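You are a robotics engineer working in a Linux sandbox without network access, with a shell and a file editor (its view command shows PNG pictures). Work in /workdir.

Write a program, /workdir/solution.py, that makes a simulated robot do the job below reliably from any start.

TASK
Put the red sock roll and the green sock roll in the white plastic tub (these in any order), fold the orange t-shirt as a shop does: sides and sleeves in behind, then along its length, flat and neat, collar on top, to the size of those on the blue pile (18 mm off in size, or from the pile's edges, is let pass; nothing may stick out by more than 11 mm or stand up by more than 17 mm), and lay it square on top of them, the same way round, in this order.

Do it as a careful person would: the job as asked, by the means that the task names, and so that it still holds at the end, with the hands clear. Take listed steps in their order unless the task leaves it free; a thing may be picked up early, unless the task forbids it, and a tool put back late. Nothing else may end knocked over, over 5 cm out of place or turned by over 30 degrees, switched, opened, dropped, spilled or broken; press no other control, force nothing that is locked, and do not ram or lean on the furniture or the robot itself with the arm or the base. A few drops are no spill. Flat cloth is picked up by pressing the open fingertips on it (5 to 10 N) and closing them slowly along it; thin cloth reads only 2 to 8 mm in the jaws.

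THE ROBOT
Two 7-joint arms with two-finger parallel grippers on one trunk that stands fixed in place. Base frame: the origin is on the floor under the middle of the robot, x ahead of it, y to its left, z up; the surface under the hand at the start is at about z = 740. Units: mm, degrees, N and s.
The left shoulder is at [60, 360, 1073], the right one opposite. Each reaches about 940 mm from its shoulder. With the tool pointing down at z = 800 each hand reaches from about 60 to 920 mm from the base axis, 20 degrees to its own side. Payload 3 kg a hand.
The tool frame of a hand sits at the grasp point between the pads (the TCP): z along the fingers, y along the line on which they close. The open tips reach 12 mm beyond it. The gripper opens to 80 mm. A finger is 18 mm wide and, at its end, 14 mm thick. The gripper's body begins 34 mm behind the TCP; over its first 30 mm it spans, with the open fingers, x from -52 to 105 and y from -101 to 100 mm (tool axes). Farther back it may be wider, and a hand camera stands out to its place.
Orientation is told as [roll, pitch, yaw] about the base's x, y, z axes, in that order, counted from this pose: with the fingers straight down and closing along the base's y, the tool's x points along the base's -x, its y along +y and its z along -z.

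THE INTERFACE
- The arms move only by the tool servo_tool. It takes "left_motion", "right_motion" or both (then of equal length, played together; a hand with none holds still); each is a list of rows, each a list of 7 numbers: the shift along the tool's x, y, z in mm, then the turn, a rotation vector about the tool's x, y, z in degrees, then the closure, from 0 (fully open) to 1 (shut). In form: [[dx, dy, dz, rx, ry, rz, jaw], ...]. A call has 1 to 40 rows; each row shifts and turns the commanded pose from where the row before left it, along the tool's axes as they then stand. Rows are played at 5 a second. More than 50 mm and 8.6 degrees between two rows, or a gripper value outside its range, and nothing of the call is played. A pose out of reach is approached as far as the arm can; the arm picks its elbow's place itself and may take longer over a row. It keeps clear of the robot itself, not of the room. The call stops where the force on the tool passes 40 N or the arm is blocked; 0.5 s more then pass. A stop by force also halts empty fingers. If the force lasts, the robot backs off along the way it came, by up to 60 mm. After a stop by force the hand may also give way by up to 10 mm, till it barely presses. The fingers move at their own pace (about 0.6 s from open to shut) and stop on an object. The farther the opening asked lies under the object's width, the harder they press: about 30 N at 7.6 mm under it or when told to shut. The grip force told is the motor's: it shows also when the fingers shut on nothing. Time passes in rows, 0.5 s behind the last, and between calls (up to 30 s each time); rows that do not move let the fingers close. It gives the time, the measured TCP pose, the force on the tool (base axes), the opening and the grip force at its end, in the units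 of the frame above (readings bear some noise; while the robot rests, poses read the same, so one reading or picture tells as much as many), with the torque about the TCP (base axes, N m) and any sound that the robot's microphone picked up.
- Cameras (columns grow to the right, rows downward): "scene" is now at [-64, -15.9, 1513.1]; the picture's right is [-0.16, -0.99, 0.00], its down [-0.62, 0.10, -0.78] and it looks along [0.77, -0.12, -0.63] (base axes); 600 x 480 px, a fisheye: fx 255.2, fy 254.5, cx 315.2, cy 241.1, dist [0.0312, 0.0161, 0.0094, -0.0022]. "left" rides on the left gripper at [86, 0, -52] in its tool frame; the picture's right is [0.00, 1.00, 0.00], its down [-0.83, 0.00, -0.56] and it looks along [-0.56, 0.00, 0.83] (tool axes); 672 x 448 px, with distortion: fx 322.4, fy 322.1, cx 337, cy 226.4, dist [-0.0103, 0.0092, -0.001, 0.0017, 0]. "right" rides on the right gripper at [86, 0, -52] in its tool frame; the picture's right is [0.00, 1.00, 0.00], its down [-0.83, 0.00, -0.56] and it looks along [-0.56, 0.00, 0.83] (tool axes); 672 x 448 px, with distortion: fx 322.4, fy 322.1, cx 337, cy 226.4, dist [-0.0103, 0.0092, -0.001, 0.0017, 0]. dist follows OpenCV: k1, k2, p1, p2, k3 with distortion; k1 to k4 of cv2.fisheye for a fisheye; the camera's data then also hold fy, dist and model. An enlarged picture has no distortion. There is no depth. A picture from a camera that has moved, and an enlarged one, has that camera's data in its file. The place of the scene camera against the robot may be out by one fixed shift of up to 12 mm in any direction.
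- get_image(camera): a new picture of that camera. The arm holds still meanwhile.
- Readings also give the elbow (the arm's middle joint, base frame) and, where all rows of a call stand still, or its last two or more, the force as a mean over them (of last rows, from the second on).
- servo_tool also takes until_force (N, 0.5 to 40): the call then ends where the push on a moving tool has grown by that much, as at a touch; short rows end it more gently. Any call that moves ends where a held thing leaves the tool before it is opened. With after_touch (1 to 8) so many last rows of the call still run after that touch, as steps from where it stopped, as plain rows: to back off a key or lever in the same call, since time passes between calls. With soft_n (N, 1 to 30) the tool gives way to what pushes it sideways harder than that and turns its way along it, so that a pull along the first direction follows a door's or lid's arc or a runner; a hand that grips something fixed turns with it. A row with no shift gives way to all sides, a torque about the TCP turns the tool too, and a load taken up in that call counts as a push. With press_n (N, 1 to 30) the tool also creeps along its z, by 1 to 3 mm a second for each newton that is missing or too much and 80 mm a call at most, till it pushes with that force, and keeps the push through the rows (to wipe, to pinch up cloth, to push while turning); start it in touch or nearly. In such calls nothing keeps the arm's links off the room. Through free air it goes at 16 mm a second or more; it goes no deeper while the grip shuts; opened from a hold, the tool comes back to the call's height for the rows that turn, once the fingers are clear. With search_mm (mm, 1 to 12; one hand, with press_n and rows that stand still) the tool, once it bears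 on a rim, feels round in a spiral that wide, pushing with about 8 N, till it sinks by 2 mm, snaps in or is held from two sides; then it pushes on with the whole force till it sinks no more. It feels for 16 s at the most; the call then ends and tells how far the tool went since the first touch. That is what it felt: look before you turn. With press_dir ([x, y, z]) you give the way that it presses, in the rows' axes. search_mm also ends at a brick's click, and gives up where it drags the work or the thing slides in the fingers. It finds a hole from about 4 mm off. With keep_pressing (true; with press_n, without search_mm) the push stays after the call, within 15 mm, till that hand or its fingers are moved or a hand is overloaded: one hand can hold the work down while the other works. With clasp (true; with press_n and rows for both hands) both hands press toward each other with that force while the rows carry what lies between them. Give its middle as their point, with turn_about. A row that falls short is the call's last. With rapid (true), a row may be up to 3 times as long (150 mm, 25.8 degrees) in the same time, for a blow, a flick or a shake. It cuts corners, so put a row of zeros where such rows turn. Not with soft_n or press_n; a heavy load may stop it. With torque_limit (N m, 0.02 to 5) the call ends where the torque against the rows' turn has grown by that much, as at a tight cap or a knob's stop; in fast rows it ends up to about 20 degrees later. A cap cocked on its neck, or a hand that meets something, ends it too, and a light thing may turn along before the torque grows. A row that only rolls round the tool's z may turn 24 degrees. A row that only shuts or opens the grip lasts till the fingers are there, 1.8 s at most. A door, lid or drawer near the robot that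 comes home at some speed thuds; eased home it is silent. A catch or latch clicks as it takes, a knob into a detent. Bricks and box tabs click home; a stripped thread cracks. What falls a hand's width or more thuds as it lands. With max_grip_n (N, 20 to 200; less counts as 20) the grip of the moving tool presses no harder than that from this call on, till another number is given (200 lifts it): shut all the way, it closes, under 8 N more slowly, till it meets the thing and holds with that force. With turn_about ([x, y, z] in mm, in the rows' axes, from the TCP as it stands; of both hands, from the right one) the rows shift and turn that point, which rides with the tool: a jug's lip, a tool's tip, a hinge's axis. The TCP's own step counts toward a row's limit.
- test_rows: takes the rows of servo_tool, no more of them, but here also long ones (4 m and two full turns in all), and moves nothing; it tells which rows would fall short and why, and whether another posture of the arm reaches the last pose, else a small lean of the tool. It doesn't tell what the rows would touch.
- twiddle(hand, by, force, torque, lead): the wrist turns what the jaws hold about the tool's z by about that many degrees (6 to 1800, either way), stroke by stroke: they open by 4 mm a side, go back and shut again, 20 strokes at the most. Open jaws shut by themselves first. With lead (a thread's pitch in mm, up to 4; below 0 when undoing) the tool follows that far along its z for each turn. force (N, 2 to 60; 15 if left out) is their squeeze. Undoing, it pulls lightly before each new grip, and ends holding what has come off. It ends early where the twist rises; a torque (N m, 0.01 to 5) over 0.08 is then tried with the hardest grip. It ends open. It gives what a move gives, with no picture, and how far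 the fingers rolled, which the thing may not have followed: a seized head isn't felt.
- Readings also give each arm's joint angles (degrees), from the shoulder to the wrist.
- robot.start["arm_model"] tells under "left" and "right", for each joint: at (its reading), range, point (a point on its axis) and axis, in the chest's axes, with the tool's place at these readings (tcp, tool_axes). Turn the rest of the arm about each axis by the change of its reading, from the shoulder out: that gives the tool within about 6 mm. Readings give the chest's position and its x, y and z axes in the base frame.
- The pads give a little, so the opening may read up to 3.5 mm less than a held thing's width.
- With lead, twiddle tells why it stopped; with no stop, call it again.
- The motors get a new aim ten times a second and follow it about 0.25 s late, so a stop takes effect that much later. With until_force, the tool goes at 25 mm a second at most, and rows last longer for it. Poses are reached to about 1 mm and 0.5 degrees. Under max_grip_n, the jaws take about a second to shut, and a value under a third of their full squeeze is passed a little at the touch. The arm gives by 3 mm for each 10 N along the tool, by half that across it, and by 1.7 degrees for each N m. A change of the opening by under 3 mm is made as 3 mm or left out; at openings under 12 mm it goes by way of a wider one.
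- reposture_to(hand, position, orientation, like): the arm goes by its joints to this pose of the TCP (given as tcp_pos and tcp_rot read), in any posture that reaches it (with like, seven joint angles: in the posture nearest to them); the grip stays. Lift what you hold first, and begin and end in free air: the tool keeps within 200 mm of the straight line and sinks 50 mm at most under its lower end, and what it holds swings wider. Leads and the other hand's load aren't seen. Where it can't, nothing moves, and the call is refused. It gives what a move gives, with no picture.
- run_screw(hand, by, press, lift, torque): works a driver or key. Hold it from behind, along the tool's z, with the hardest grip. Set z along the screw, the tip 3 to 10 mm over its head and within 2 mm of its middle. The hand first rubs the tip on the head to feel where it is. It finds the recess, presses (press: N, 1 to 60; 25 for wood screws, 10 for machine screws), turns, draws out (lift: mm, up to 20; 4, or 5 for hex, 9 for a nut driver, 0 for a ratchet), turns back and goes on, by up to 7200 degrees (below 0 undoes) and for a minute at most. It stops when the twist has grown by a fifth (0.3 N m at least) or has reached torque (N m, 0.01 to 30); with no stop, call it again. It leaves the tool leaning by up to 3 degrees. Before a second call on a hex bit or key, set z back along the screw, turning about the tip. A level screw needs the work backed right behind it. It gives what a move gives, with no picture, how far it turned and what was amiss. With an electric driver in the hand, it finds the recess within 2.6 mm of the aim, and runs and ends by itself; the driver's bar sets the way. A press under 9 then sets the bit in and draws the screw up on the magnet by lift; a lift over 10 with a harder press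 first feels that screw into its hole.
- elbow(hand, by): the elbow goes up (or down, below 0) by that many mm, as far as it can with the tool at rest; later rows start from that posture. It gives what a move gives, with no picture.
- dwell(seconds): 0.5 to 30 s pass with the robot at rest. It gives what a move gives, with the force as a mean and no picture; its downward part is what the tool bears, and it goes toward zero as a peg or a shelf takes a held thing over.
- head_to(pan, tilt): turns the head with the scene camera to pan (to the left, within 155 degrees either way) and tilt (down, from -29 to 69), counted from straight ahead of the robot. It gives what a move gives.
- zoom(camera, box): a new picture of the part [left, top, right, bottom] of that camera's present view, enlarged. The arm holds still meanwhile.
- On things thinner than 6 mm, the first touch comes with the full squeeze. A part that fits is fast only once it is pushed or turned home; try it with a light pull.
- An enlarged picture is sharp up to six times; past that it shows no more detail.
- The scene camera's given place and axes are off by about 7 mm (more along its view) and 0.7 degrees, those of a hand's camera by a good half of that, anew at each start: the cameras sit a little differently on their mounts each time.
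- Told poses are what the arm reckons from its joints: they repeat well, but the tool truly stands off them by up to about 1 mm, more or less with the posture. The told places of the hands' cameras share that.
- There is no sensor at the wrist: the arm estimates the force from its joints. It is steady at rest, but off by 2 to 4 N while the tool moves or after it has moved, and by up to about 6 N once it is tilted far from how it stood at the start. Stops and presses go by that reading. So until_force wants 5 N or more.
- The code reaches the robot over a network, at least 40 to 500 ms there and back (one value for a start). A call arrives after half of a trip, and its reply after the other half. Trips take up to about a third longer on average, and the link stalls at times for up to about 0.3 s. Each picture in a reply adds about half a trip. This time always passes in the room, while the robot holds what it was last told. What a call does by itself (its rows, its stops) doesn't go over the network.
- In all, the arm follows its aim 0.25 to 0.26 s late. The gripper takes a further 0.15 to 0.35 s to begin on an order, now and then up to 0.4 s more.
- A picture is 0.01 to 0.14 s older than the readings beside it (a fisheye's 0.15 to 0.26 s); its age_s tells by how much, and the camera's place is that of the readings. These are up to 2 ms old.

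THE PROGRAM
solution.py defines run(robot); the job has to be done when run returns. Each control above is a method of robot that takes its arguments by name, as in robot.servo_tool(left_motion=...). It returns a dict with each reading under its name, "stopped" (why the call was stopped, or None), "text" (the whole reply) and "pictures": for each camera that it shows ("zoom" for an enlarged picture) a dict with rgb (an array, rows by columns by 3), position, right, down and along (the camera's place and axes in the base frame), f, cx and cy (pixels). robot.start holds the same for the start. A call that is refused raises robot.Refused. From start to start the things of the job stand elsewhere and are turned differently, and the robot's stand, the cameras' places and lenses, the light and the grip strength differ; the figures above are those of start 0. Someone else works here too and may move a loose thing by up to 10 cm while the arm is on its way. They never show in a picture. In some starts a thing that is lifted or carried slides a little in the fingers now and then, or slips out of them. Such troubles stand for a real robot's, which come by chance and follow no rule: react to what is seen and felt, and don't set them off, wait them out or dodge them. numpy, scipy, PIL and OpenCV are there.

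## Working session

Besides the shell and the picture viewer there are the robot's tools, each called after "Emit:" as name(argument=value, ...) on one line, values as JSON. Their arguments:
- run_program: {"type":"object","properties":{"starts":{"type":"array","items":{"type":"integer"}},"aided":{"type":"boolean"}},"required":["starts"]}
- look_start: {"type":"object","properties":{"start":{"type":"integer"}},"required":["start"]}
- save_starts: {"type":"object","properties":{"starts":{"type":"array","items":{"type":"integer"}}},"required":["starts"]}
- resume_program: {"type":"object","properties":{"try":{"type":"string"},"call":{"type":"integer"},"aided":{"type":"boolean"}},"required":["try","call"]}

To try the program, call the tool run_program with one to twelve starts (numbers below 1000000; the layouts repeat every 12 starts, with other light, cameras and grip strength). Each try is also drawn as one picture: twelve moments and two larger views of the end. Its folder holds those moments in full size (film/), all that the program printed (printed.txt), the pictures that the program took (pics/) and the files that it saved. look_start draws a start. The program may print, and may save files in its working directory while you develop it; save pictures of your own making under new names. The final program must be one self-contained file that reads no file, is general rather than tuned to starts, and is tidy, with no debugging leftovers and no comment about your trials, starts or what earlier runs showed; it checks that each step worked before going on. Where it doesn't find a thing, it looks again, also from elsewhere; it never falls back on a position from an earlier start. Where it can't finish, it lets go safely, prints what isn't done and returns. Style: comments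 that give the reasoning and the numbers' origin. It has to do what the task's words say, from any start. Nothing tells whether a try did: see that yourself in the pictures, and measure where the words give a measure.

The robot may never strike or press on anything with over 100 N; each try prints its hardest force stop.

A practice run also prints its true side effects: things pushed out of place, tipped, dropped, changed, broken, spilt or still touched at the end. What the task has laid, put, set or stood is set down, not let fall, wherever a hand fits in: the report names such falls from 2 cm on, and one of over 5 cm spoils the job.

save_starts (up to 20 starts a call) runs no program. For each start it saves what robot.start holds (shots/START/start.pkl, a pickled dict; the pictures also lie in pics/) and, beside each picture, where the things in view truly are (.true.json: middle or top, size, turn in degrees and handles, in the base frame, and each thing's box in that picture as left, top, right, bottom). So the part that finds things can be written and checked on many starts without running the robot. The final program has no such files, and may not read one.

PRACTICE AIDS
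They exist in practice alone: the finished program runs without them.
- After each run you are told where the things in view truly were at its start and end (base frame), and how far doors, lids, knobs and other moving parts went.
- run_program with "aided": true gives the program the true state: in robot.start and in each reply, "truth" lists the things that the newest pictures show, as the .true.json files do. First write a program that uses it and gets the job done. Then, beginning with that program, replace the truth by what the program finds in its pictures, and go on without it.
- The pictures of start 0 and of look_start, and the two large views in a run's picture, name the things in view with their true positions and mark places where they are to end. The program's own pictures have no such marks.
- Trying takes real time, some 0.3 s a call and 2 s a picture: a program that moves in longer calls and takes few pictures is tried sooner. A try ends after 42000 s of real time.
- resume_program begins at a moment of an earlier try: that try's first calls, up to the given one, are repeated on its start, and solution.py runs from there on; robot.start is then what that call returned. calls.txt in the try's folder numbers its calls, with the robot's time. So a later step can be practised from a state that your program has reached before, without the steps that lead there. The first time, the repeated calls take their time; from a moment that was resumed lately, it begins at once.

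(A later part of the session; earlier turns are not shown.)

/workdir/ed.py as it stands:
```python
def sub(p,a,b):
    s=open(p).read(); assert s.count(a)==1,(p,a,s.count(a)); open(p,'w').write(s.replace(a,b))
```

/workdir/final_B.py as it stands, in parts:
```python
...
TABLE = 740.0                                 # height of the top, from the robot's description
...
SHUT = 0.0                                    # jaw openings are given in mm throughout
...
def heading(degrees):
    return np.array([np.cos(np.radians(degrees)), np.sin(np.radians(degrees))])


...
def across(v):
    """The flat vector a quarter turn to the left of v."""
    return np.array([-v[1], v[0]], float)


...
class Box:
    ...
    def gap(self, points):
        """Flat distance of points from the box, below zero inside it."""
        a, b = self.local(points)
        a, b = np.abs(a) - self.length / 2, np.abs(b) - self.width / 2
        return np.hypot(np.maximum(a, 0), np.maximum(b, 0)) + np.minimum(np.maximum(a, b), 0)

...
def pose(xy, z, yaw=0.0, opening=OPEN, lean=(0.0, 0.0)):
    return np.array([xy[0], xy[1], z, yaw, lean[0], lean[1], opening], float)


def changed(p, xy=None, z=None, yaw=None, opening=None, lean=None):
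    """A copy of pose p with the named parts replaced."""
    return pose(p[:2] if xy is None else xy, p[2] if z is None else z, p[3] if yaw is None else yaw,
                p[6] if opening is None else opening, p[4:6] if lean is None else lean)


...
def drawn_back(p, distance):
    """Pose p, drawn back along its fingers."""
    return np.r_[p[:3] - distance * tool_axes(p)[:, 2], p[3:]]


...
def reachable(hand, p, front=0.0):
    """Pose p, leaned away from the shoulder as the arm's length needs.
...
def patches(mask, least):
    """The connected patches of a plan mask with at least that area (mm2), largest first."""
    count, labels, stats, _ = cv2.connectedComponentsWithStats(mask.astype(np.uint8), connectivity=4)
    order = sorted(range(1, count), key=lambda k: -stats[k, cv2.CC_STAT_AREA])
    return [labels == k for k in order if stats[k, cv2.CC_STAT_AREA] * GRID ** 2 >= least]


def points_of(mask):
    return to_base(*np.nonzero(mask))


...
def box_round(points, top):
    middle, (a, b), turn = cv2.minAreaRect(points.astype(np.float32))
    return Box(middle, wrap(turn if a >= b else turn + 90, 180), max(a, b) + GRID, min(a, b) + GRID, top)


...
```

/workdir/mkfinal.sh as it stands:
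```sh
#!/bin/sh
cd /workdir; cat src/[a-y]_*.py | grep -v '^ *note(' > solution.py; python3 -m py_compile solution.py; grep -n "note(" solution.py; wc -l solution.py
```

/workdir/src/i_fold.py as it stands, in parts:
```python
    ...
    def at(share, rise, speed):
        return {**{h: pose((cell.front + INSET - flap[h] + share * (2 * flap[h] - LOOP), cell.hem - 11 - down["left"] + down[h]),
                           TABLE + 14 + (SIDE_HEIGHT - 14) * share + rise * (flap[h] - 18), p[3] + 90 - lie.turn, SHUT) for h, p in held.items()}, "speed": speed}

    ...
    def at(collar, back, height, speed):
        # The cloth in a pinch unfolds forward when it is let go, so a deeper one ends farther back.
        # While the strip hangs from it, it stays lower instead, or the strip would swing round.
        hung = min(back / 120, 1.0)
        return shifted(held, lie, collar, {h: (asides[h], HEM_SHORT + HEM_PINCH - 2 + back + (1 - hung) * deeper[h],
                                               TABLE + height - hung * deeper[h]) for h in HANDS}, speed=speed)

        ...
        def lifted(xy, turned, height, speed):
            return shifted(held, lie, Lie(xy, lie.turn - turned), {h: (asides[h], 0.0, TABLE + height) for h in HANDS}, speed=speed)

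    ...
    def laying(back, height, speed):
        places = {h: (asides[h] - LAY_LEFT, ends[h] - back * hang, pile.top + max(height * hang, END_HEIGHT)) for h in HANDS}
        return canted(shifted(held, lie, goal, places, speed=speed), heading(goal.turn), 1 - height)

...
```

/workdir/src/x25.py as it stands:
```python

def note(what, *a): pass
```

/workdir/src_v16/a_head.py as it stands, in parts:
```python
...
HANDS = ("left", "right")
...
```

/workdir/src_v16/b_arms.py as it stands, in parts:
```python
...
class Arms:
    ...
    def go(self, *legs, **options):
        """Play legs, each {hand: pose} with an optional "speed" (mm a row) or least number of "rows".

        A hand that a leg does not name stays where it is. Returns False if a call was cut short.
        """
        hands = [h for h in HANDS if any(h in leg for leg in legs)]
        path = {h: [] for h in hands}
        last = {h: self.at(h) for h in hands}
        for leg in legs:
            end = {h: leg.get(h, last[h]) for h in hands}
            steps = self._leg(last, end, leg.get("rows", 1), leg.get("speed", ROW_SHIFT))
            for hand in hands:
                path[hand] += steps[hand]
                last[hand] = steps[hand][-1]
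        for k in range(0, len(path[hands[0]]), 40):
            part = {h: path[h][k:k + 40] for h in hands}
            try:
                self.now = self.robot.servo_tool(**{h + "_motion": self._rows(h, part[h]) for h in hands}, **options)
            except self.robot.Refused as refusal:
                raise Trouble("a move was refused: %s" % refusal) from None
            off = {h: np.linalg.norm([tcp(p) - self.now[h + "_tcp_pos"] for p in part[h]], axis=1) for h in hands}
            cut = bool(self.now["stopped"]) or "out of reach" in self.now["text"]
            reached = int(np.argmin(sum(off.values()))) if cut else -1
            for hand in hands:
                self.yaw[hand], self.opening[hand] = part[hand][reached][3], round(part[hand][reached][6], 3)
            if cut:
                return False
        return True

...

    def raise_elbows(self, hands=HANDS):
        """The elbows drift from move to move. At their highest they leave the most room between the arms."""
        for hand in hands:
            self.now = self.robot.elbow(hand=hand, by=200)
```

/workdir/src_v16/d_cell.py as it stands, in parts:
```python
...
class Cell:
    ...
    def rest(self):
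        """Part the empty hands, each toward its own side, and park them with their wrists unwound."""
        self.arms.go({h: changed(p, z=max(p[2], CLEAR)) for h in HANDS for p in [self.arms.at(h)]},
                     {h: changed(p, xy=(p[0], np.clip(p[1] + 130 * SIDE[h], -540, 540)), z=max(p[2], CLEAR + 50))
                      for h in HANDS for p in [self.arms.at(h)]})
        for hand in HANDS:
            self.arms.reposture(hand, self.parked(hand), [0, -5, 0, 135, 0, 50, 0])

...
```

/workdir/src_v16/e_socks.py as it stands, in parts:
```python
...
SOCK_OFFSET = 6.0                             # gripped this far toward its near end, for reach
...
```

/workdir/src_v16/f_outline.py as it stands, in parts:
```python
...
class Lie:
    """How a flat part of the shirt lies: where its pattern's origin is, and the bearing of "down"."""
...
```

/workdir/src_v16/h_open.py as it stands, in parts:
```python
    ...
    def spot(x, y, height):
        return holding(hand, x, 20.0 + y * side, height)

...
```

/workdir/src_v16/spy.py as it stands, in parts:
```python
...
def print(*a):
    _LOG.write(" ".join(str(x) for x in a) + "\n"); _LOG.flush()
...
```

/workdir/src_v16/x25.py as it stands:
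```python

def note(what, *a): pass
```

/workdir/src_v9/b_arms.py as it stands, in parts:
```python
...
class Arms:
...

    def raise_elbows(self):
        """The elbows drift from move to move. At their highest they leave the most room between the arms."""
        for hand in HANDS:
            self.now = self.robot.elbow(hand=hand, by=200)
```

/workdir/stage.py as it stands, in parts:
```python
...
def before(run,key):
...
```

```bash
cd /workdir && python3 - <<'EOF'
from ed import sub
sub('src/b_arms.py','def raise_elbows(self, hands=HANDS):','def raise_elbows(self):')
sub('src/b_arms.py','''        for hand in hands:
            self.now = self.robot.elbow''','''        for hand in HANDS:
            self.now = self.robot.elbow''')
EOF
./mkfinal.sh && awk 'length > 130 {print FILENAME": "FNR": "length": "$0}' src/[a-y]_*.py | grep -v "note("; time python3 fake.py src/x25.py 1 2>&1 | tail -60
```

```text
1781 solution.py
src/d_cell.py: 144: 132:         """Push the pile by its lower shirt, which carries what lies on it. The face is counted in quarter turns from the fold's."""
src/d_cell.py: 169: 133:             face = max((k for k in range(4) if heading(box.turn + 90 * k)[0] > -0.7), key=lambda k: way @ heading(box.turn + 90 * k))
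src/e_socks.py: 53: 139:             p = reachable(hand, pose(sock.middle + crosswise * SOCK_OFFSET * heading(yaw), level + 15, yaw, opening, -lean * heading(yaw)))
src/e_socks.py: 85: 135:         others = [box_round(points_of(patch), sock.top) for patch in patches(opened(plan(picture, TABLE + 22, other) > 0.5, 3), 400.0)]
src/f_outline.py: 102: 134:         bands = [(d + 5, (side * aside[(down >= d) & (down < d + 10)]).max()) for d in steps if ((down >= d) & (down < d + 10)).any()]
src/f_outline.py: 124: 142:         for out, by, size in ((along, aside, box.width), (aside, along, box.length), (-along, aside, box.width), (-aside, along, box.length)):
src/g_cloth.py: 58: 131:                     {h: drawn_back(p, 4) for h, p in opened_wider.items()}, {h: drawn_back(p, 8) for h, p in opened_wider.items()})
src/h_open.py: 35: 138:         middle = basket.middle + np.clip(along, -120, 120) * heading(basket.turn) + np.clip(aside, -65, 65) * across(heading(basket.turn))
src/h_open.py: 44: 134:                 carry(cell, {"left": pose(middle, TABLE + 350, 0.0, SHUT)}, {"left": changed(last, xy=(660.0, begin), z=TABLE + 300)},
src/h_open.py: 45: 140:                       {"left": changed(last, xy=(660.0, begin + 15), z=TABLE + 265)}, {"left": last, "speed": 40}, *release({"left": last}))
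src/h_open.py: 102: 151:     carry(cell, *hang(cell, hand, 20.0 - 80 * side), {**spot(720, -110, 590), "rows": 2}, spot(690, 60, 480), spot(650, 220, 390), spot(600, 330, 280))
src/h_open.py: 130: 144:     end = {"left": pose((860.0, y + span / 2 - 30), TABLE + 75, -85.0, SHUT), "right": pose((830.0, y - span / 2 + 40), TABLE + 60, 85.0, SHUT)}
src/i_fold.py: 35: 132:     grips = {"right": top.at((SIDE_DEPTH + 4 - CUFF[0][0], CUFF[0][1] + 3)), "left": hem.at((SIDE_DEPTH - HALF_WIDTH, LENGTH - 11))}
src/i_fold.py: 48: 162:                            TABLE + 14 + (SIDE_HEIGHT - 14) * share + rise * (flap[h] - 18), p[3] + 90 - lie.turn, SHUT) for h, p in held.items()}, "speed": speed}
src/i_fold.py: 111: 133:     return {**{h: pose(after.at(places[h][:2]), places[h][2], p[3] + turn, SHUT, p[4] * heading(turn) + p[5] * across(heading(turn)))
src/i_fold.py: 232: 132:             return shifted(held, lie, Lie(xy, lie.turn - turned), {h: (asides[h], 0.0, TABLE + height) for h in HANDS}, speed=speed)
src/i_fold.py: 236: 134:         carry(cell, {**{h: changed(p, z=TABLE + 25) for h, p in held.items()}, "speed": 14}, lifted(middle + 34 * onward, 11, 95, 26))
src/i_fold.py: 260: 135:     carry(cell, laying(1.04, 0.97, 20), laying(0.74, 0.86, 30), laying(0.41, 0.65, 30), laying(0.2, 0.43, 30), laying(0.065, 0.24, 24),
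src/i_fold.py: 278: 156:         by = least_squares(lambda k: np.r_[np.maximum(pile.moved(pile.middle + k[:2], pile.turn + k[2]).gap(rim), 0), k * (0.15, 0.15, 0.4)], np.zeros(3)).x
>> push pile [ 678. -215.] 3 t=240
>> turn_onto_pile t=267
    [537  66 856  27   0] [742 -12 861   2   3] body-body 217 body-fore 219
    [535  29 818  27   0] [742  26 823   2   3] neck-fore 176 wrist-fore 176
    [550  29 788  27   0] [743  28 789   2   3] neck-fore 167 wrist-fore 167
    [562  29 764  27   0] [743  29 762   2   3] neck-fore 158 wrist-fore 158
    [562  29 764  27   0] [743  29 762   2   3] neck-fore 158 wrist-fore 158
    [562  29 764  27   0] [743  29 762   2   3] neck-fore 158 wrist-fore 158
    [562  29 764  27   0] [743  29 762   2   3] neck-fore 158 wrist-fore 158
    [562  29 764  27   0] [743  29 762   2   3] neck-fore 158 wrist-fore 158
    [562  29 764  27   0] [743  29 762   2   3] neck-fore 158 wrist-fore 158
    [562  29 770  27  -1] [743  29 770   2   2] wrist-fore 160 neck-fore 160
    [563  43 793  27  -4] [743  34 794   2   0] neck-fore 169 wrist-fore 169
    [564  68 828  26  -6] [742  42 829   2   0] body-body 184 neck-fore 186
    [564  81 846  26  -8] [742  46 847   2   0] body-body 185 neck-fore 193
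>> left_behind t=285
>> left_behind t=285
    [568  89 871  24 -11] [737  32 872   2   0] body-body 182 body-fore 204
    [577 104 921  21 -17] [729   5 922   1  -1] body-body 185 body-cam 211
    [589  99 962  17 -20] [717 -25 964   1  -1] body-body 181 body-cam 207
    [ 601   94 1004   13  -24] [ 705  -55 1005    1   -1] body-body 185 body-cam 211
    [ 588   53 1004   10  -24] [ 674 -102 1005    1   -1] body-body 181 body-cam 206
    [ 575   12 1004    8  -25] [ 644 -149 1005    1   -1] body-body 178 body-cam 203
    [ 562  -29 1004    5  -26] [ 614 -196 1005    1   -1] body-body 177 body-cam 203
    [ 549  -70 1004    3  -26] [ 584 -243 1005    1   -1] body-body 179 body-cam 205
    [ 536 -111 1004    0  -27] [ 554 -289 1005    0   -2] body-body 183 body-cam 208
    [ 530 -132 1004   -1  -27] [ 538 -313 1005    0   -2] body-body 185 body-cam 211
    [ 531 -128  990   -2  -27] [ 539 -309  991    0   -2] body-body 185 body-cam 211
    [ 551 -124  969   -3  -27] [ 560 -305  971   -1   -2] body-body 185 body-cam 211
    [ 589 -122  955   -4  -27] [ 598 -303  957   -3   -2] body-body 184 body-cam 210
    [ 631 -120  929   -7  -28] [ 640 -301  930   -6   -2] body-body 183 body-cam 210
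    [ 673 -117  894  -11  -28] [ 682 -298  896   -9   -2] body-body 182 body-cam 210
    [ 707 -116  855  -14  -28] [ 716 -297  856  -14   -2] body-body 181 body-cam 210
    [ 725 -113  828  -10  -35] [ 736 -296  830  -18   -2] body-body 189 body-cam 215
    [ 731 -113  819   -9  -37] [ 742 -295  821  -21   -3] body-body 191 body-cam 217
    [ 759 -110  819   -2  -43] [ 772 -294  821  -20   -3] body-body 202 body-cam 223
    [ 773 -109  832    2  -45] [ 786 -293  835  -16   -2] body-body 206 body-cam 227
    [ 774 -109  859    0  -43] [ 786 -293  861  -17   -2] body-body 204 body-cam 225
    [ 774 -109  924   -1  -43] [ 786 -293  927  -16   -2] body-body 203 body-cam 225
    [ 774 -109  924   -1  -43] [ 786 -293  927  -16   -2] body-body 203 body-cam 225
>> push full pile [ 687. -374.] 7 t=307
  !! IK right [ 548. -329.  914.] [ -4. -40. -12.] err 0 4 [  -5.    3.    4.  144. -114.   13.  119.]
  !! IK right [ 530. -323.  884.] [ -3. -47. -15.] err 0 28 [ -26.    6.   31.  147. -132.   26.  119.]
  !! IK right [ 513. -317.  855.] [ -0. -55. -18.] err 1 12 [ -77.   43.   77.  157. -144.   64.  119.]
  !! IK right [ 532. -545.  912.] [ -0. -55.  32.] err 4 1 [ -84.   41.   39.  124. -116.  -33.   37.]
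  !! IK right [ 511. -349.  883.] [ -3. -47. -14.] err 28 7 [-101.  -41.  110.  165.   -9.  -33.   53.]
  !! IK right [ 513. -317.  856.] [  0. -55. -18.] err 49 13 [-92. -63. 114. 163.  -4. -33.  76.]
  !! IK right [ 511. -337.  856.] [ -0. -54. -12.] err 95 24 [-99. -61. 114. 166.  -8. -33.  69.]
  !! IK right [ 509. -357.  856.] [ -0. -54.  -6.] err 135 34 [-109.  -55.  115.  168.  -11.  -33.   56.]
  !! IK right [ 507. -377.  856.] [  0. -54.   1.] err 160 41 [-125.  -43.  121.  170.  -17.  -33.   36.]
  !! IK right [ 505. -396.  856.] [ -0. -55.   7.] err 162 42 [-155.  -31.  139.  169.  -26.  -33.   14.]
  !! IK right [ 512. -415.  856.] [ -0. -54.  13.] err 127 37 [-164.  -30.  148.  162.  -38.  -33.    5.]
  !! IK right [ 518. -434.  856.] [ -0. -54.  19.] err 119 38 [-164.  -32.  146.  156.  -50.  -33.    4.]
  !! IK right [ 525. -453.  856.] [  0. -54.  26.] err 120 40 [-164.  -35.  145.  149.  -60.  -33.    5.]
  !! IK right [ 532. -472.  856.] [ -0. -55.  32.] err 129 44 [-164.  -38.  145.  143.  -68.  -33.    4.]
  !! IK right [ 532. -472.  862.] [ -0. -55.  32.] err 127 43 [-164.  -37.  144.  143.  -69.  -33.    5.]
  !! IK right [ 532. -509.  887.] [ -0. -55.  32.] err 131 42 [-164.  -35.  141.  139.  -74.  -33.   10.]
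  !! IK right [ 532. -545.  912.] [ -0. -55.  32.] err 140 42 [-164.  -34.  138.  135.  -79.  -33.   15.]
>> push basket [739. 326.] -4 t=395
t=435
real	0m11.327s
user	0m11.229s
sys	0m0.441s
```

```bash
cd /workdir && cp solution.py /tmp/before.py && python3 - <<'EOF'
from ed import sub
sub('src/d_cell.py','''"""Push the pile by its lower shirt, which carries what lies on it. The face is counted in quarter turns from the fold's."""''',
 '''"""Push the pile by its lower shirt, which carries the rest. The face is counted in quarter turns from the fold's."""''')
sub('src/d_cell.py','''            face = max((k for k in range(4) if heading(box.turn + 90 * k)[0] > -0.7), key=lambda k: way @ heading(box.turn + 90 * k))
''','''            face = max((k for k in range(4) if heading(box.turn + 90 * k)[0] > -0.7),
                       key=lambda k: way @ heading(box.turn + 90 * k))
''')
sub('src/e_socks.py','''            p = reachable(hand, pose(sock.middle + crosswise * SOCK_OFFSET * heading(yaw), level + 15, yaw, opening, -lean * heading(yaw)))
''','''            p = reachable(hand, pose(sock.middle + crosswise * SOCK_OFFSET * heading(yaw), level + 15, yaw, opening,
                                     -lean * heading(yaw)))
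''')
sub('src/e_socks.py','''        others = [box_round(points_of(patch), sock.top) for patch in patches(''','''        others = [box_round(points_of(patch), sock.top)
                  for patch in patches(''')
sub('src/f_outline.py','''.max()) for d in steps if ((down''','''.max())
                 for d in steps if ((down''')
sub('src/f_outline.py','''(aside, along, box.length), (-along, aside, box.width), (-aside''','''(aside, along, box.length),
                              (-along, aside, box.width), (-aside''')
sub('src/g_cloth.py','''                    {h: drawn_back(p, 4) for h, p in opened_wider.items()}, {h: drawn_back(p, 8)''','''                    {h: drawn_back(p, 4) for h, p in opened_wider.items()},
                    {h: drawn_back(p, 8)''')
sub('src/h_open.py','''        middle = basket.middle + np.clip(along, -120, 120) * heading(basket.turn) + np.clip(aside, -65, 65) * across(heading(basket.turn))
''','''        middle = (basket.middle + np.clip(along, -120, 120) * heading(basket.turn)
                  + np.clip(aside, -65, 65) * across(heading(basket.turn)))
''')
sub('src/h_open.py','''0.0, SHUT)}, {"left": changed(last, xy=(660.0, begin), z=TABLE + 300)},
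                      {"left": changed(last, xy=(660.0, begin + 15), z=TABLE + 265)}, {"left": last,''','''0.0, SHUT)},
                      {"left": changed(last, xy=(660.0, begin), z=TABLE + 300)},
                      {"left": changed(last, xy=(660.0, begin + 15), z=TABLE + 265)},
                      {"left": last,''')
sub('src/h_open.py','''"rows": 2}, spot(690, 60, 480),''','''"rows": 2},
          spot(690, 60, 480),''')
sub('src/h_open.py','''TABLE + 75, -85.0, SHUT), "right": pose((830.0''','''TABLE + 75, -85.0, SHUT),
           "right": pose((830.0''')
sub('src/i_fold.py','''CUFF[0][1] + 3)), "left": hem.at(''','''CUFF[0][1] + 3)),
             "left": hem.at(''')
sub('src/i_fold.py','''p[3] + 90 - lie.turn, SHUT) for h, p in held.items()}, "speed": speed}''','''p[3] + 90 - lie.turn, SHUT)
                   for h, p in held.items()}, "speed": speed}''')
sub('src/i_fold.py','''p[3] + turn, SHUT, p[4] * heading(turn) + p[5] * across(heading(turn)))
               for h, p in held.items()}, **leg}''','''p[3] + turn, SHUT,
                       p[4] * heading(turn) + p[5] * across(heading(turn))) for h, p in held.items()}, **leg}''')
sub('src/i_fold.py','''Lie(xy, lie.turn - turned), {h: (asides[h], 0.0,''','''Lie(xy, lie.turn - turned),
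                           {h: (asides[h], 0.0,''')
sub('src/i_fold.py','''"speed": 14}, lifted(middle + 34''','''"speed": 14},
              lifted(middle + 34''')
sub('src/i_fold.py','''laying(0.2, 0.43, 30), laying(0.065, 0.24, 24),
          end, *lay_off''','''laying(0.2, 0.43, 30),
          laying(0.065, 0.24, 24), end, *lay_off''')
sub('src/i_fold.py','''.gap(rim), 0), k * (0.15, 0.15, 0.4)], np.zeros(3)).x''','''.gap(rim), 0),
                                           k * (0.15, 0.15, 0.4)], np.zeros(3)).x''')
EOF
./mkfinal.sh && python3 - <<'EOF'
import ast
def d(p):
    t=ast.parse(open(p).read())
    for n in ast.walk(t):
        if isinstance(n,(ast.FunctionDef,ast.ClassDef,ast.Module)) and ast.get_docstring(n): n.body[0].value.value=''
    return ast.dump(t)
print(d('/tmp/before.py')==d('solution.py'))
EOF
awk 'length > 130' solution.py; python3 -m pyflakes solution.py 2>/dev/null; diff final_B.py solution.py | head -150
```

```text
1797 solution.py
True
268c268
<     def raise_elbows(self, hands=HANDS):
---
>     def raise_elbows(self):
270c270
<         for hand in hands:
---
>         for hand in HANDS:
663c663
<         """Push the pile by its lower shirt, which carries what lies on it. The face is counted in quarter turns from the fold's."""
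---
>         """Push the pile by its lower shirt, which carries the rest. The face is counted in quarter turns from the fold's."""
688c688,689
<             face = max((k for k in range(4) if heading(box.turn + 90 * k)[0] > -0.7), key=lambda k: way @ heading(box.turn + 90 * k))
---
>             face = max((k for k in range(4) if heading(box.turn + 90 * k)[0] > -0.7),
>                        key=lambda k: way @ heading(box.turn + 90 * k))
746c747,748
<             p = reachable(hand, pose(sock.middle + crosswise * SOCK_OFFSET * heading(yaw), level + 15, yaw, opening, -lean * heading(yaw)))
---
>             p = reachable(hand, pose(sock.middle + crosswise * SOCK_OFFSET * heading(yaw), level + 15, yaw, opening,
>                                      -lean * heading(yaw)))
778c780,781
<         others = [box_round(points_of(patch), sock.top) for patch in patches(opened(plan(picture, TABLE + 22, other) > 0.5, 3), 400.0)]
---
>         others = [box_round(points_of(patch), sock.top)
>                   for patch in patches(opened(plan(picture, TABLE + 22, other) > 0.5, 3), 400.0)]
931c934,935
<         bands = [(d + 5, (side * aside[(down >= d) & (down < d + 10)]).max()) for d in steps if ((down >= d) & (down < d + 10)).any()]
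---
>         bands = [(d + 5, (side * aside[(down >= d) & (down < d + 10)]).max())
>                  for d in steps if ((down >= d) & (down < d + 10)).any()]
953c957,958
<         for out, by, size in ((along, aside, box.width), (aside, along, box.length), (-along, aside, box.width), (-aside, along, box.length)):
---
>         for out, by, size in ((along, aside, box.width), (aside, along, box.length),
>                               (-along, aside, box.width), (-aside, along, box.length)):
1012,1013c1017,1020
< def pinch(cell, plies=4, **grips):
<     """Press the open tips on the cloth and shut them. A hand that caught too little tries again, wider and slower.
---
> def approach(cell, grips):
>     """Bring the open tips to 8 mm short of these poses. False if they do not get there."""
>     return cell.arms.go(*[{**{h: drawn_back(p, short) for h, p in grips.items()}, "speed": speed}
>                           for short, speed in ((85, ROW_SHIFT), (35, 25), (8, 14))])
1015,1017d1021
<     A ridge of both the shirt's front and back has four plies. Held by one of them, the other would slide askew.
<     """
<     arms = cell.arms
1019,1020c1023,1024
<     def above(height, speed):
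<         return {**{h: drawn_back(p, height) for h, p in grips.items()}, "speed": speed}
---
> def gather(cell, grips, plies=4):
>     """Press the open tips on the cloth and shut them. Returns the openings with which they caught it.
1022,1023c1026,1029
<     arms.must(above(85, ROW_SHIFT), above(35, 25), above(8, 14))
<     used = {}
---
>     A ridge of both the shirt's front and back has four plies. Held by one of them, the other would
>     slide askew. So a hand that caught too little tries again, wider and slower.
>     """
>     arms, used = cell.arms, {}
1038c1044,1045
<                     {h: drawn_back(p, 4) for h, p in opened_wider.items()}, {h: drawn_back(p, 8) for h, p in opened_wider.items()})
---
>                     {h: drawn_back(p, 4) for h, p in opened_wider.items()},
>                     {h: drawn_back(p, 8) for h, p in opened_wider.items()})
1041a1049,1054
> def pinch(cell, plies=4, **grips):
>     if not approach(cell, grips):
>         raise Trouble("a hand does not get down to the cloth")
>     gather(cell, grips, plies)
> 
> 
1130c1143,1144
<         middle = basket.middle + np.clip(along, -120, 120) * heading(basket.turn) + np.clip(aside, -65, 65) * across(heading(basket.turn))
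---
>         middle = (basket.middle + np.clip(along, -120, 120) * heading(basket.turn)
>                   + np.clip(aside, -65, 65) * across(heading(basket.turn)))
1139,1140c1153,1156
<                 carry(cell, {"left": pose(middle, TABLE + 350, 0.0, SHUT)}, {"left": changed(last, xy=(660.0, begin), z=TABLE + 300)},
<                       {"left": changed(last, xy=(660.0, begin + 15), z=TABLE + 265)}, {"left": last, "speed": 40}, *release({"left": last}))
---
>                 carry(cell, {"left": pose(middle, TABLE + 350, 0.0, SHUT)},
>                       {"left": changed(last, xy=(660.0, begin), z=TABLE + 300)},
>                       {"left": changed(last, xy=(660.0, begin + 15), z=TABLE + 265)},
>                       {"left": last, "speed": 40}, *release({"left": last}))
1197c1213,1214
<     carry(cell, *hang(cell, hand, 20.0 - 80 * side), {**spot(720, -110, 590), "rows": 2}, spot(690, 60, 480), spot(650, 220, 390), spot(600, 330, 280))
---
>     carry(cell, *hang(cell, hand, 20.0 - 80 * side), {**spot(720, -110, 590), "rows": 2},
>           spot(690, 60, 480), spot(650, 220, 390), spot(600, 330, 280))
1225c1242,1243
<     end = {"left": pose((860.0, y + span / 2 - 30), TABLE + 75, -85.0, SHUT), "right": pose((830.0, y - span / 2 + 40), TABLE + 60, 85.0, SHUT)}
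---
>     end = {"left": pose((860.0, y + span / 2 - 30), TABLE + 75, -85.0, SHUT),
>            "right": pose((830.0, y - span / 2 + 40), TABLE + 60, 85.0, SHUT)}
1333c1351
< INSET = 18.0                                  # the near fold lies this far inside the table's edge
---
> INSET = 16.0                                  # the near fold lies this far inside the table's edge
1358c1376,1377
<     grips = {"right": top.at((SIDE_DEPTH + 4 - CUFF[0][0], CUFF[0][1] + 3)), "left": hem.at((SIDE_DEPTH - HALF_WIDTH, LENGTH - 11))}
---
>     grips = {"right": top.at((SIDE_DEPTH + 4 - CUFF[0][0], CUFF[0][1] + 3)),
>              "left": hem.at((SIDE_DEPTH - HALF_WIDTH, LENGTH - 11))}
1370c1389,1390
<                            TABLE + 14 + (SIDE_HEIGHT - 14) * share + rise * (flap[h] - 18), p[3] + 90 - lie.turn, SHUT) for h, p in held.items()}, "speed": speed}
---
>                            TABLE + 14 + (SIDE_HEIGHT - 14) * share + rise * (flap[h] - 18), p[3] + 90 - lie.turn, SHUT)
>                    for h, p in held.items()}, "speed": speed}
1378,1379c1398,1399
< def pinch_end(cell, far, lie, sides, edge, opening):
<     """Pinch both corners of an end of the folded shirt, the hand far behind the other.
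---
> def end_grips(cell, far, lie, sides, edge, opening, room):
>     """Pinches on both corners of an end of the folded shirt, the hand far behind the other.
1381,1383c1401,1402
<     The outer fingers come down that far down the lie. Returns the poses, and how much cloth lies between
<     there and the inner fingers. The arms pass each other only with their cameras turned away from each
<     other, if the far hand leans no more than its reach needs and the near one leans back.
---
>     The arms pass each other only with their cameras turned away from each other, if the far hand leans
>     no more than its reach needs and the near one leans back. Each step of room helps with both.
1385,1389c1404,1408
<     arms, inward = cell.arms, -np.sign(edge)
<     asides = np.mean(sides) + np.array([0.5, -0.5]) * max(APART, sides[1] - sides[0] - 36)
<     asides += np.clip(cell.front + 14 - lie.at((asides[1], edge))[0], 0.0, 10.0)      # the near fingers need the table under them
<     grips = {}
<     for hand, aside, turn, least in zip((far, OTHER[far]), asides, STANCE[far], (0.0, STANCE[far][2])):
---
>     inward, grips = -np.sign(edge), {}
>     asides = np.mean(sides) + np.array([0.5, -0.5]) * max(APART, sides[1] - sides[0] - 36) - room * np.array([6.0, 8.0])
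>     # The near fingers need the table under them.
>     asides += np.clip(cell.front + 14 - lie.at((asides[1], edge))[0], 0.0, 10.0)
>     for hand, aside, turn, least in zip((far, OTHER[far]), asides, STANCE[far], (0.0, STANCE[far][2] + 2 * room)):
1391a1411
>         yaw, cant = turn - 180 * SIDE[hand] * (hand == far), inward * CANT * across(heading(turn))
1393,1394c1413,1414
<         poses = [touching(pose(spot + min(tilt, 8) * heading(turn), TABLE, turn - 180 * SIDE[hand] * (hand == far), opening,
<                                inward * CANT * across(heading(turn)) + tilt * heading(turn))) for tilt in np.arange(least, 36.0)]
---
>         poses = [touching(pose(spot + min(tilt, 8) * heading(turn), TABLE, yaw, opening, cant + tilt * heading(turn)))
>                  for tilt in np.arange(least, 36.0)]
1396,1401c1416,1437
<     ready = {h: changed(p, xy=p[:2] + (0, 150 * SIDE[h]), z=CLEAR + 60) for h, p in grips.items()}
<     for hand in sorted(HANDS, key=lambda h: -SIDE[h] * ready[h][1]):
<         arms.reposture(hand, ready[hand], FAR_POSTURE if hand == far else NEAR_POSTURE)
<     arms.must(ready)
```

```bash
cd /workdir && cp solution.py final_C.py && cp -r src src_v17
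```

```text
(no output)
```

Emit:
run_program(starts=[112,113,114,115,116,117,118,119,120,121,122,123])

```text
start 112: the program ran to its end; ended at 543 s after 248 calls; force stops 1, the hardest at 40 N; side effects: none; picture: runs/033_start112/film.png
truly, at the start (base frame, mm): red sock roll middle [613.0, -292.0, 762.0], turned -109.0 degrees; tub top [947.0, -403.0, 744.0], turned -96.0 degrees; green sock roll middle [747.0, -297.0, 762.0], turned -94.0 degrees; orange t-shirt middle [723.0, 261.0, 769.0], its own corners (two of the hem, then the upper outer ends) [[707.0, 177.0, 746.0], [755.0, 253.0, 758.0], [621.0, 259.0, 745.0], [792.0, 232.0, 745.0]], the middle of its top edge [650.0, 342.0, 747.0], 19% lying open; grey laundry basket middle [721.0, 269.0, 770.0], turned -101.0 degrees
truly, at the end (base frame, mm): red sock roll middle [934.0, -438.0, 766.0], turned -6.0 degrees; tub top [946.0, -405.0, 744.0], turned -95.0 degrees; green sock roll middle [942.0, -367.0, 766.0], turned -7.0 degrees; orange t-shirt middle [667.0, -481.0, 792.0], its own corners (two of the hem, then the upper outer ends) [[789.0, -430.0, 792.0], [783.0, -523.0, 794.0], [685.0, -432.0, 793.0], [667.0, -509.0, 786.0]], the middle of its top edge [775.0, -468.0, 788.0], 28% lying open; folded blue t-shirt middle [678.0, -476.0, 771.0], turned -94.0 degrees; folded blue t-shirt middle [684.0, -479.0, 750.0], turned -95.0 degrees

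start 113: the program ran to its end; ended at 548 s after 241 calls; force stops 3, the hardest at 40 N; side effects: none; picture: runs/033_start113/film.png
truly, at the start (base frame, mm): red sock roll middle [625.0, -230.0, 762.0], turned -109.0 degrees; tub top [920.0, -368.0, 744.0], turned -102.0 degrees; green sock roll middle [771.0, -240.0, 762.0], turned -78.0 degrees; orange t-shirt middle [737.0, 255.0, 769.0], its own corners (two of the hem, then the upper outer ends) [[726.0, 170.0, 746.0], [769.0, 248.0, 758.0], [635.0, 247.0, 745.0], [807.0, 229.0, 745.0]], the middle of its top edge [660.0, 332.0, 747.0], 19% lying open; grey laundry basket middle [734.0, 263.0, 770.0], turned -98.0 degrees; folded blue t-shirt middle [683.0, -414.0, 771.0], turned -87.0 degrees; folded blue t-shirt middle [690.0, -419.0, 750.0], turned -90.0 degrees
truly, at the end (base frame, mm): red sock roll middle [916.0, -327.0, 766.0], turned -13.0 degrees; tub top [919.0, -369.0, 744.0], turned -102.0 degrees; green sock roll middle [901.0, -400.0, 766.0], turned -12.0 degrees; orange t-shirt middle [661.0, -418.0, 792.0], its own corners (two of the hem, then the upper outer ends) [[749.0, -328.0, 787.0], [774.0, -445.0, 794.0], [684.0, -356.0, 794.0], [669.0, -440.0, 786.0]], the middle of its top edge [771.0, -392.0, 788.0], 28% lying open; folded blue t-shirt middle [684.0, -412.0, 771.0], turned -86.0 degrees; folded blue t-shirt middle [690.0, -414.0, 750.0], turned -88.0 degrees
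The shirt is tidied again: the folded shirt's edges are not straight
The shirt does not lie neatly folded on the pile: the folded shirt's edges are not straight

start 114: the program ran to its end; ended at 619 s after 266 calls; force stops 1, the hardest at 40 N; side effects: none; picture: runs/033_start114/film.png
truly, at the start (base frame, mm): red sock roll middle [637.0, -39.0, 762.0], turned -91.0 degrees; tub top [935.0, -177.0, 744.0], turned -83.0 degrees; green sock roll middle [760.0, -32.0, 762.0], turned -113.0 degrees; orange t-shirt middle [716.0, 459.0, 769.0], its own corners (two of the hem, then the upper outer ends) [[712.0, 373.0, 746.0], [749.0, 455.0, 758.0], [615.0, 442.0, 745.0], [788.0, 439.0, 745.0]], the middle of its top edge [633.0, 529.0, 747.0], 19% lying open; folded blue t-shirt middle [699.0, -215.0, 771.0], turned -89.0 degrees; folded blue t-shirt middle [705.0, -220.0, 750.0], turned -91.0 degrees; white plastic tub middle [935.0, -177.0, 762.0], turned -83.0 degrees
truly, at the end (base frame, mm): red sock roll middle [923.0, -141.0, 766.0], turned 9.0 degrees; tub top [935.0, -177.0, 744.0], turned -83.0 degrees; green sock roll middle [940.0, -211.0, 766.0], turned 8.0 degrees; orange t-shirt middle [689.0, -208.0, 792.0], its own corners (two of the hem, then the upper outer ends) [[798.0, -183.0, 790.0], [807.0, -240.0, 790.0], [708.0, -155.0, 797.0], [725.0, -203.0, 787.0]], the middle of its top edge [797.0, -201.0, 789.0], 27% lying open; grey laundry basket middle [718.0, 470.0, 770.0], turned -93.0 degrees

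start 115: the program ran to its end; ended at 608 s after 273 calls; force stops 1, the hardest at 40 N; side effects: none; picture: runs/033_start115/film.png
truly, at the start (base frame, mm): red sock roll middle [656.0, -175.0, 762.0], turned -72.0 degrees; tub top [940.0, -283.0, 744.0], turned -90.0 degrees; green sock roll middle [746.0, -181.0, 762.0], turned -96.0 degrees; orange t-shirt middle [736.0, 309.0, 769.0], its own corners (two of the hem, then the upper outer ends) [[728.0, 224.0, 746.0], [769.0, 304.0, 758.0], [635.0, 298.0, 745.0], [808.0, 286.0, 745.0]], the middle of its top edge [657.0, 384.0, 747.0], 19% lying open; grey laundry basket middle [734.0, 317.0, 770.0], turned -96.0 degrees; folded blue t-shirt middle [698.0, -394.0, 771.0], turned -82.0 degrees; folded blue t-shirt middle [705.0, -399.0, 750.0], turned -85.0 degrees
truly, at the end (base frame, mm): red sock roll middle [930.0, -247.0, 766.0], turned -1.0 degrees; tub top [940.0, -283.0, 744.0], turned -90.0 degrees; green sock roll middle [927.0, -320.0, 776.0], turned -4.0 degrees; orange t-shirt middle [686.0, -400.0, 793.0], its own corners (two of the hem, then the upper outer ends) [[797.0, -328.0, 792.0], [790.0, -420.0, 792.0], [707.0, -346.0, 796.0], [697.0, -433.0, 786.0]], the middle of its top edge [792.0, -367.0, 798.0], 27% lying open; folded blue t-shirt middle [698.0, -392.0, 771.0], turned -80.0 degrees; folded blue t-shirt middle [704.0, -392.0, 750.0], turned -82.0 degrees; grey laundry basket middle [740.0, 317.0, 770.0], turned -96.0 degrees
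socks: a move was cut short: stopped in row 4 (right hand): the held thing left the tool; the commanded pose is now the measured one

start 116: the program ran to its end; ended at 595 s after 239 calls; force stops 2, the hardest at 40 N; side effects: none; picture: runs/033_start116/film.png
truly, at the start (base frame, mm): red sock roll middle [635.0, -121.0, 762.0], turned -111.0 degrees; tub top [943.0, -264.0, 744.0], turned -96.0 degrees; green sock roll middle [737.0, -150.0, 762.0], turned -106.0 degrees; orange t-shirt middle [738.0, 391.0, 769.0], its own corners (two of the hem, then the upper outer ends) [[744.0, 305.0, 746.0], [771.0, 391.0, 758.0], [640.0, 363.0, 745.0], [813.0, 379.0, 745.0]], the middle of its top edge [648.0, 452.0, 747.0], 19% lying open; folded blue t-shirt middle [699.0, -315.0, 771.0], turned -89.0 degrees; folded blue t-shirt middle [705.0, -320.0, 750.0], turned -91.0 degrees; grey laundry basket middle [735.0, 398.0, 770.0], turned -87.0 degrees
truly, at the end (base frame, mm): red sock roll middle [936.0, -226.0, 766.0], turned -5.0 degrees; tub top [943.0, -264.0, 744.0], turned -95.0 degrees; green sock roll middle [929.0, -297.0, 766.0], turned -5.0 degrees; orange t-shirt middle [686.0, -308.0, 794.0], its own corners (two of the hem, then the upper outer ends) [[803.0, -264.0, 791.0], [800.0, -347.0, 788.0], [709.0, -272.0, 804.0], [695.0, -327.0, 786.0]], the middle of its top edge [795.0, -296.0, 796.0], 28% lying open; grey laundry basket middle [740.0, 403.0, 770.0], turned -87.0 degrees; folded blue t-shirt middle [699.0, -309.0, 771.0], turned -90.0 degrees; folded blue t-shirt middle [705.0, -312.0, 750.0], turned -91.0 degrees

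start 117: the program ran to its end; ended at 571 s after 265 calls; force stops 0; side effects: none; picture: runs/033_start117/film.png
truly, at the start (base frame, mm): red sock roll middle [640.0, -228.0, 762.0], turned -105.0 degrees; tub top [937.0, -328.0, 744.0], turned -93.0 degrees; green sock roll middle [754.0, -268.0, 762.0], turned -98.0 degrees; orange t-shirt middle [724.0, 301.0, 769.0], its own corners (two of the hem, then the upper outer ends) [[732.0, 216.0, 746.0], [756.0, 302.0, 758.0], [626.0, 271.0, 745.0], [798.0, 292.0, 745.0]], the middle of its top edge [631.0, 360.0, 747.0], 19% lying open; folded blue t-shirt middle [698.0, -431.0, 771.0], turned -88.0 degrees; grey laundry basket middle [720.0, 309.0, 770.0], turned -85.0 degrees; folded blue t-shirt middle [705.0, -437.0, 750.0], turned -90.0 degrees
truly, at the end (base frame, mm): red sock roll middle [924.0, -288.0, 766.0], turned -3.0 degrees; green sock roll middle [921.0, -361.0, 766.0], turned -2.0 degrees; orange t-shirt middle [679.0, -429.0, 793.0], its own corners (two of the hem, then the upper outer ends) [[809.0, -359.0, 789.0], [791.0, -462.0, 788.0], [706.0, -384.0, 800.0], [697.0, -466.0, 786.0]], the middle of its top edge [766.0, -429.0, 804.0], 28% lying open; folded blue t-shirt middle [698.0, -427.0, 771.0], turned -87.0 degrees; folded blue t-shirt middle [704.0, -429.0, 750.0], turned -89.0 degrees; grey laundry basket middle [726.0, 312.0, 770.0], turned -85.0 degrees

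start 118: the program ran to its end; ended at 602 s after 239 calls; force stops 0; side effects: none; picture: runs/033_start118/film.png
truly, at the start (base frame, mm): red sock roll middle [655.0, -141.0, 762.0], turned -112.0 degrees; tub top [909.0, -249.0, 744.0], turned -92.0 degrees; green sock roll middle [777.0, -132.0, 762.0], turned -106.0 degrees; orange t-shirt middle [724.0, 407.0, 769.0], its own corners (two of the hem, then the upper outer ends) [[737.0, 322.0, 746.0], [756.0, 410.0, 758.0], [628.0, 370.0, 745.0], [799.0, 402.0, 745.0]], the middle of its top edge [628.0, 458.0, 747.0], 19% lying open; grey laundry basket middle [719.0, 414.0, 770.0], turned -81.0 degrees; folded blue t-shirt middle [677.0, -334.0, 771.0], turned -90.0 degrees; folded blue t-shirt middle [683.0, -340.0, 750.0], turned -93.0 degrees
truly, at the end (base frame, mm): red sock roll middle [901.0, -211.0, 766.0], turned -2.0 degrees; tub top [908.0, -248.0, 744.0], turned -92.0 degrees; green sock roll middle [900.0, -289.0, 767.0], turned -4.0 degrees; orange t-shirt middle [665.0, -332.0, 793.0], its own corners (two of the hem, then the upper outer ends) [[783.0, -276.0, 791.0], [781.0, -348.0, 789.0], [668.0, -290.0, 799.0], [673.0, -371.0, 791.0]], the middle of its top edge [768.0, -322.0, 787.0], 27% lying open; grey laundry basket middle [725.0, 423.0, 770.0], turned -81.0 degrees; folded blue t-shirt middle [679.0, -332.0, 771.0], turned -89.0 degrees; folded blue t-shirt middle [685.0, -333.0, 750.0], turned -91.0 degrees

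start 119: the program ran to its end; ended at 535 s after 226 calls; force stops 0; side effects: none; picture: runs/033_start119/film.png
truly, at the start (base frame, mm): red sock roll middle [615.0, -332.0, 762.0], turned -116.0 degrees; tub top [941.0, -440.0, 744.0], turned -83.0 degrees; green sock roll middle [757.0, -322.0, 762.0], turned -107.0 degrees; orange t-shirt middle [723.0, 219.0, 769.0], its own corners (two of the hem, then the upper outer ends) [[718.0, 133.0, 746.0], [755.0, 215.0, 758.0], [622.0, 203.0, 745.0], [795.0, 199.0, 745.0]], the middle of its top edge [640.0, 290.0, 747.0], 19% lying open; folded blue t-shirt middle [681.0, -510.0, 771.0], turned -89.0 degrees; grey laundry basket middle [720.0, 227.0, 770.0], turned -94.0 degrees; folded blue t-shirt middle [688.0, -515.0, 750.0], turned -91.0 degrees
truly, at the end (base frame, mm): red sock roll middle [941.0, -475.0, 766.0], turned 8.0 degrees; green sock roll middle [927.0, -411.0, 767.0], turned 6.0 degrees; orange t-shirt middle [684.0, -511.0, 792.0], its own corners (two of the hem, then the upper outer ends) [[803.0, -477.0, 790.0], [808.0, -545.0, 789.0], [713.0, -453.0, 796.0], [704.0, -535.0, 786.0]], the middle of its top edge [792.0, -505.0, 789.0], 28% lying open; folded blue t-shirt middle [684.0, -505.0, 771.0], turned -87.0 degrees; folded blue t-shirt middle [690.0, -505.0, 750.0], turned -89.0 degrees

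start 120: the program ran to its end; ended at 565 s after 241 calls; force stops 2, the hardest at 40 N; side effects: none; picture: runs/033_start120/film.png
truly, at the start (base frame, mm): red sock roll middle [627.0, -194.0, 762.0], turned -79.0 degrees; tub top [941.0, -318.0, 744.0], turned -84.0 degrees; green sock roll middle [760.0, -197.0, 762.0], turned -99.0 degrees; orange t-shirt middle [735.0, 362.0, 769.0], its own corners (two of the hem, then the upper outer ends) [[723.0, 277.0, 746.0], [768.0, 355.0, 758.0], [633.0, 356.0, 745.0], [806.0, 336.0, 745.0]], the middle of its top edge [659.0, 440.0, 747.0], 19% lying open; folded blue t-shirt middle [698.0, -389.0, 771.0], turned -75.0 degrees; folded blue t-shirt middle [705.0, -393.0, 750.0], turned -77.0 degrees; grey laundry basket middle [733.0, 370.0, 770.0], turned -99.0 degrees
truly, at the end (base frame, mm): red sock roll middle [938.0, -359.0, 767.0], turned 5.0 degrees; green sock roll middle [929.0, -288.0, 766.0], turned 7.0 degrees; orange t-shirt middle [690.0, -388.0, 793.0], its own corners (two of the hem, then the upper outer ends) [[795.0, -323.0, 799.0], [816.0, -391.0, 787.0], [689.0, -333.0, 795.0], [712.0, -435.0, 790.0]], the middle of its top edge [778.0, -349.0, 809.0], 27% lying open; folded blue t-shirt middle [700.0, -383.0, 771.0], turned -72.0 degrees; folded blue t-shirt middle [707.0, -382.0, 750.0], turned -75.0 degrees; grey laundry basket middle [737.0, 369.0, 770.0], turned -99.0 degrees

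start 121: the program ran to its end; ended at 676 s after 293 calls; force stops 2, the hardest at 40 N; side effects: none; picture: runs/033_start121/film.png
truly, at the start (base frame, mm): red sock roll middle [669.0, -173.0, 762.0], turned -75.0 degrees; tub top [917.0, -275.0, 744.0], turned -90.0 degrees; green sock roll middle [767.0, -191.0, 762.0], turned -98.0 degrees; orange t-shirt middle [742.0, 318.0, 769.0], its own corners (two of the hem, then the upper outer ends) [[737.0, 233.0, 746.0], [774.0, 314.0, 758.0], [641.0, 304.0, 745.0], [814.0, 297.0, 745.0]], the middle of its top edge [660.0, 390.0, 747.0], 19% lying open; grey laundry basket middle [739.0, 326.0, 770.0], turned -94.0 degrees; folded blue t-shirt middle [685.0, -374.0, 771.0], turned -83.0 degrees; folded blue t-shirt middle [692.0, -378.0, 750.0], turned -86.0 degrees
truly, at the end (base frame, mm): red sock roll middle [903.0, -237.0, 766.0], turned -1.0 degrees; tub top [916.0, -276.0, 744.0], turned -90.0 degrees; green sock roll middle [904.0, -310.0, 766.0], turned 0.0 degrees; orange t-shirt middle [681.0, -371.0, 793.0], its own corners (two of the hem, then the upper outer ends) [[804.0, -325.0, 792.0], [799.0, -384.0, 788.0], [697.0, -312.0, 801.0], [706.0, -422.0, 791.0]], the middle of its top edge [780.0, -345.0, 800.0], 27% lying open; folded blue t-shirt middle [687.0, -369.0, 771.0], turned -82.0 degrees; folded blue t-shirt middle [693.0, -369.0, 750.0], turned -84.0 degrees; grey laundry basket middle [745.0, 327.0, 770.0], turned -94.0 degrees

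start 122: the program ran to its end; ended at 551 s after 231 calls; force stops 1, the hardest at 40 N; side effects: none; picture: runs/033_start122/film.png
truly, at the start (base frame, mm): red sock roll middle [624.0, -332.0, 762.0], turned -104.0 degrees; tub top [936.0, -455.0, 744.0], turned -86.0 degrees; green sock roll middle [750.0, -349.0, 762.0], turned -94.0 degrees; orange t-shirt middle [712.0, 191.0, 769.0], its own corners (two of the hem, then the upper outer ends) [[716.0, 105.0, 746.0], [744.0, 190.0, 758.0], [613.0, 165.0, 745.0], [785.0, 178.0, 745.0]], the middle of its top edge [622.0, 253.0, 747.0], 19% lying open; grey laundry basket middle [708.0, 198.0, 770.0], turned -88.0 degrees; folded blue t-shirt middle [683.0, -526.0, 771.0], turned -97.0 degrees; folded blue t-shirt middle [689.0, -532.0, 750.0], turned -100.0 degrees
truly, at the end (base frame, mm): red sock roll middle [930.0, -492.0, 766.0], turned 5.0 degrees; green sock roll middle [922.0, -418.0, 766.0], turned 5.0 degrees; orange t-shirt middle [686.0, -521.0, 792.0], its own corners (two of the hem, then the upper outer ends) [[806.0, -512.0, 793.0], [783.0, -586.0, 790.0], [717.0, -474.0, 796.0], [697.0, -550.0, 792.0]], the middle of its top edge [795.0, -529.0, 793.0], 28% lying open; folded blue t-shirt middle [686.0, -523.0, 771.0], turned -95.0 degrees; folded blue t-shirt middle [692.0, -524.0, 750.0], turned -97.0 degrees

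start 123: the program ran to its end; ended at 579 s after 226 calls; force stops 1, the hardest at 40 N; side effects: none; picture: runs/033_start123/film.png
truly, at the start (base frame, mm): red sock roll middle [621.0, -221.0, 762.0], turned -62.0 degrees; tub top [927.0, -335.0, 744.0], turned -83.0 degrees; green sock roll middle [744.0, -229.0, 762.0], turned -93.0 degrees; orange t-shirt middle [711.0, 285.0, 769.0], its own corners (two of the hem, then the upper outer ends) [[713.0, 199.0, 746.0], [744.0, 283.0, 758.0], [612.0, 262.0, 745.0], [785.0, 270.0, 745.0]], the middle of its top edge [624.0, 350.0, 747.0], 19% lying open; grey laundry basket middle [708.0, 292.0, 770.0], turned -90.0 degrees; folded blue t-shirt middle [693.0, -427.0, 771.0], turned -89.0 degrees; folded blue t-shirt middle [699.0, -432.0, 750.0], turned -92.0 degrees
truly, at the end (base frame, mm): red sock roll middle [917.0, -373.0, 766.0], turned 6.0 degrees; green sock roll middle [911.0, -302.0, 766.0], turned 6.0 degrees; orange t-shirt middle [679.0, -425.0, 793.0], its own corners (two of the hem, then the upper outer ends) [[790.0, -378.0, 791.0], [789.0, -441.0, 788.0], [702.0, -374.0, 797.0], [694.0, -458.0, 786.0]], the middle of its top edge [787.0, -409.0, 790.0], 26% lying open; folded blue t-shirt middle [695.0, -423.0, 771.0], turned -89.0 degrees; folded blue t-shirt middle [701.0, -424.0, 750.0], turned -90.0 degrees; grey laundry basket middle [714.0, 292.0, 770.0], turned -90.0 degrees
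```

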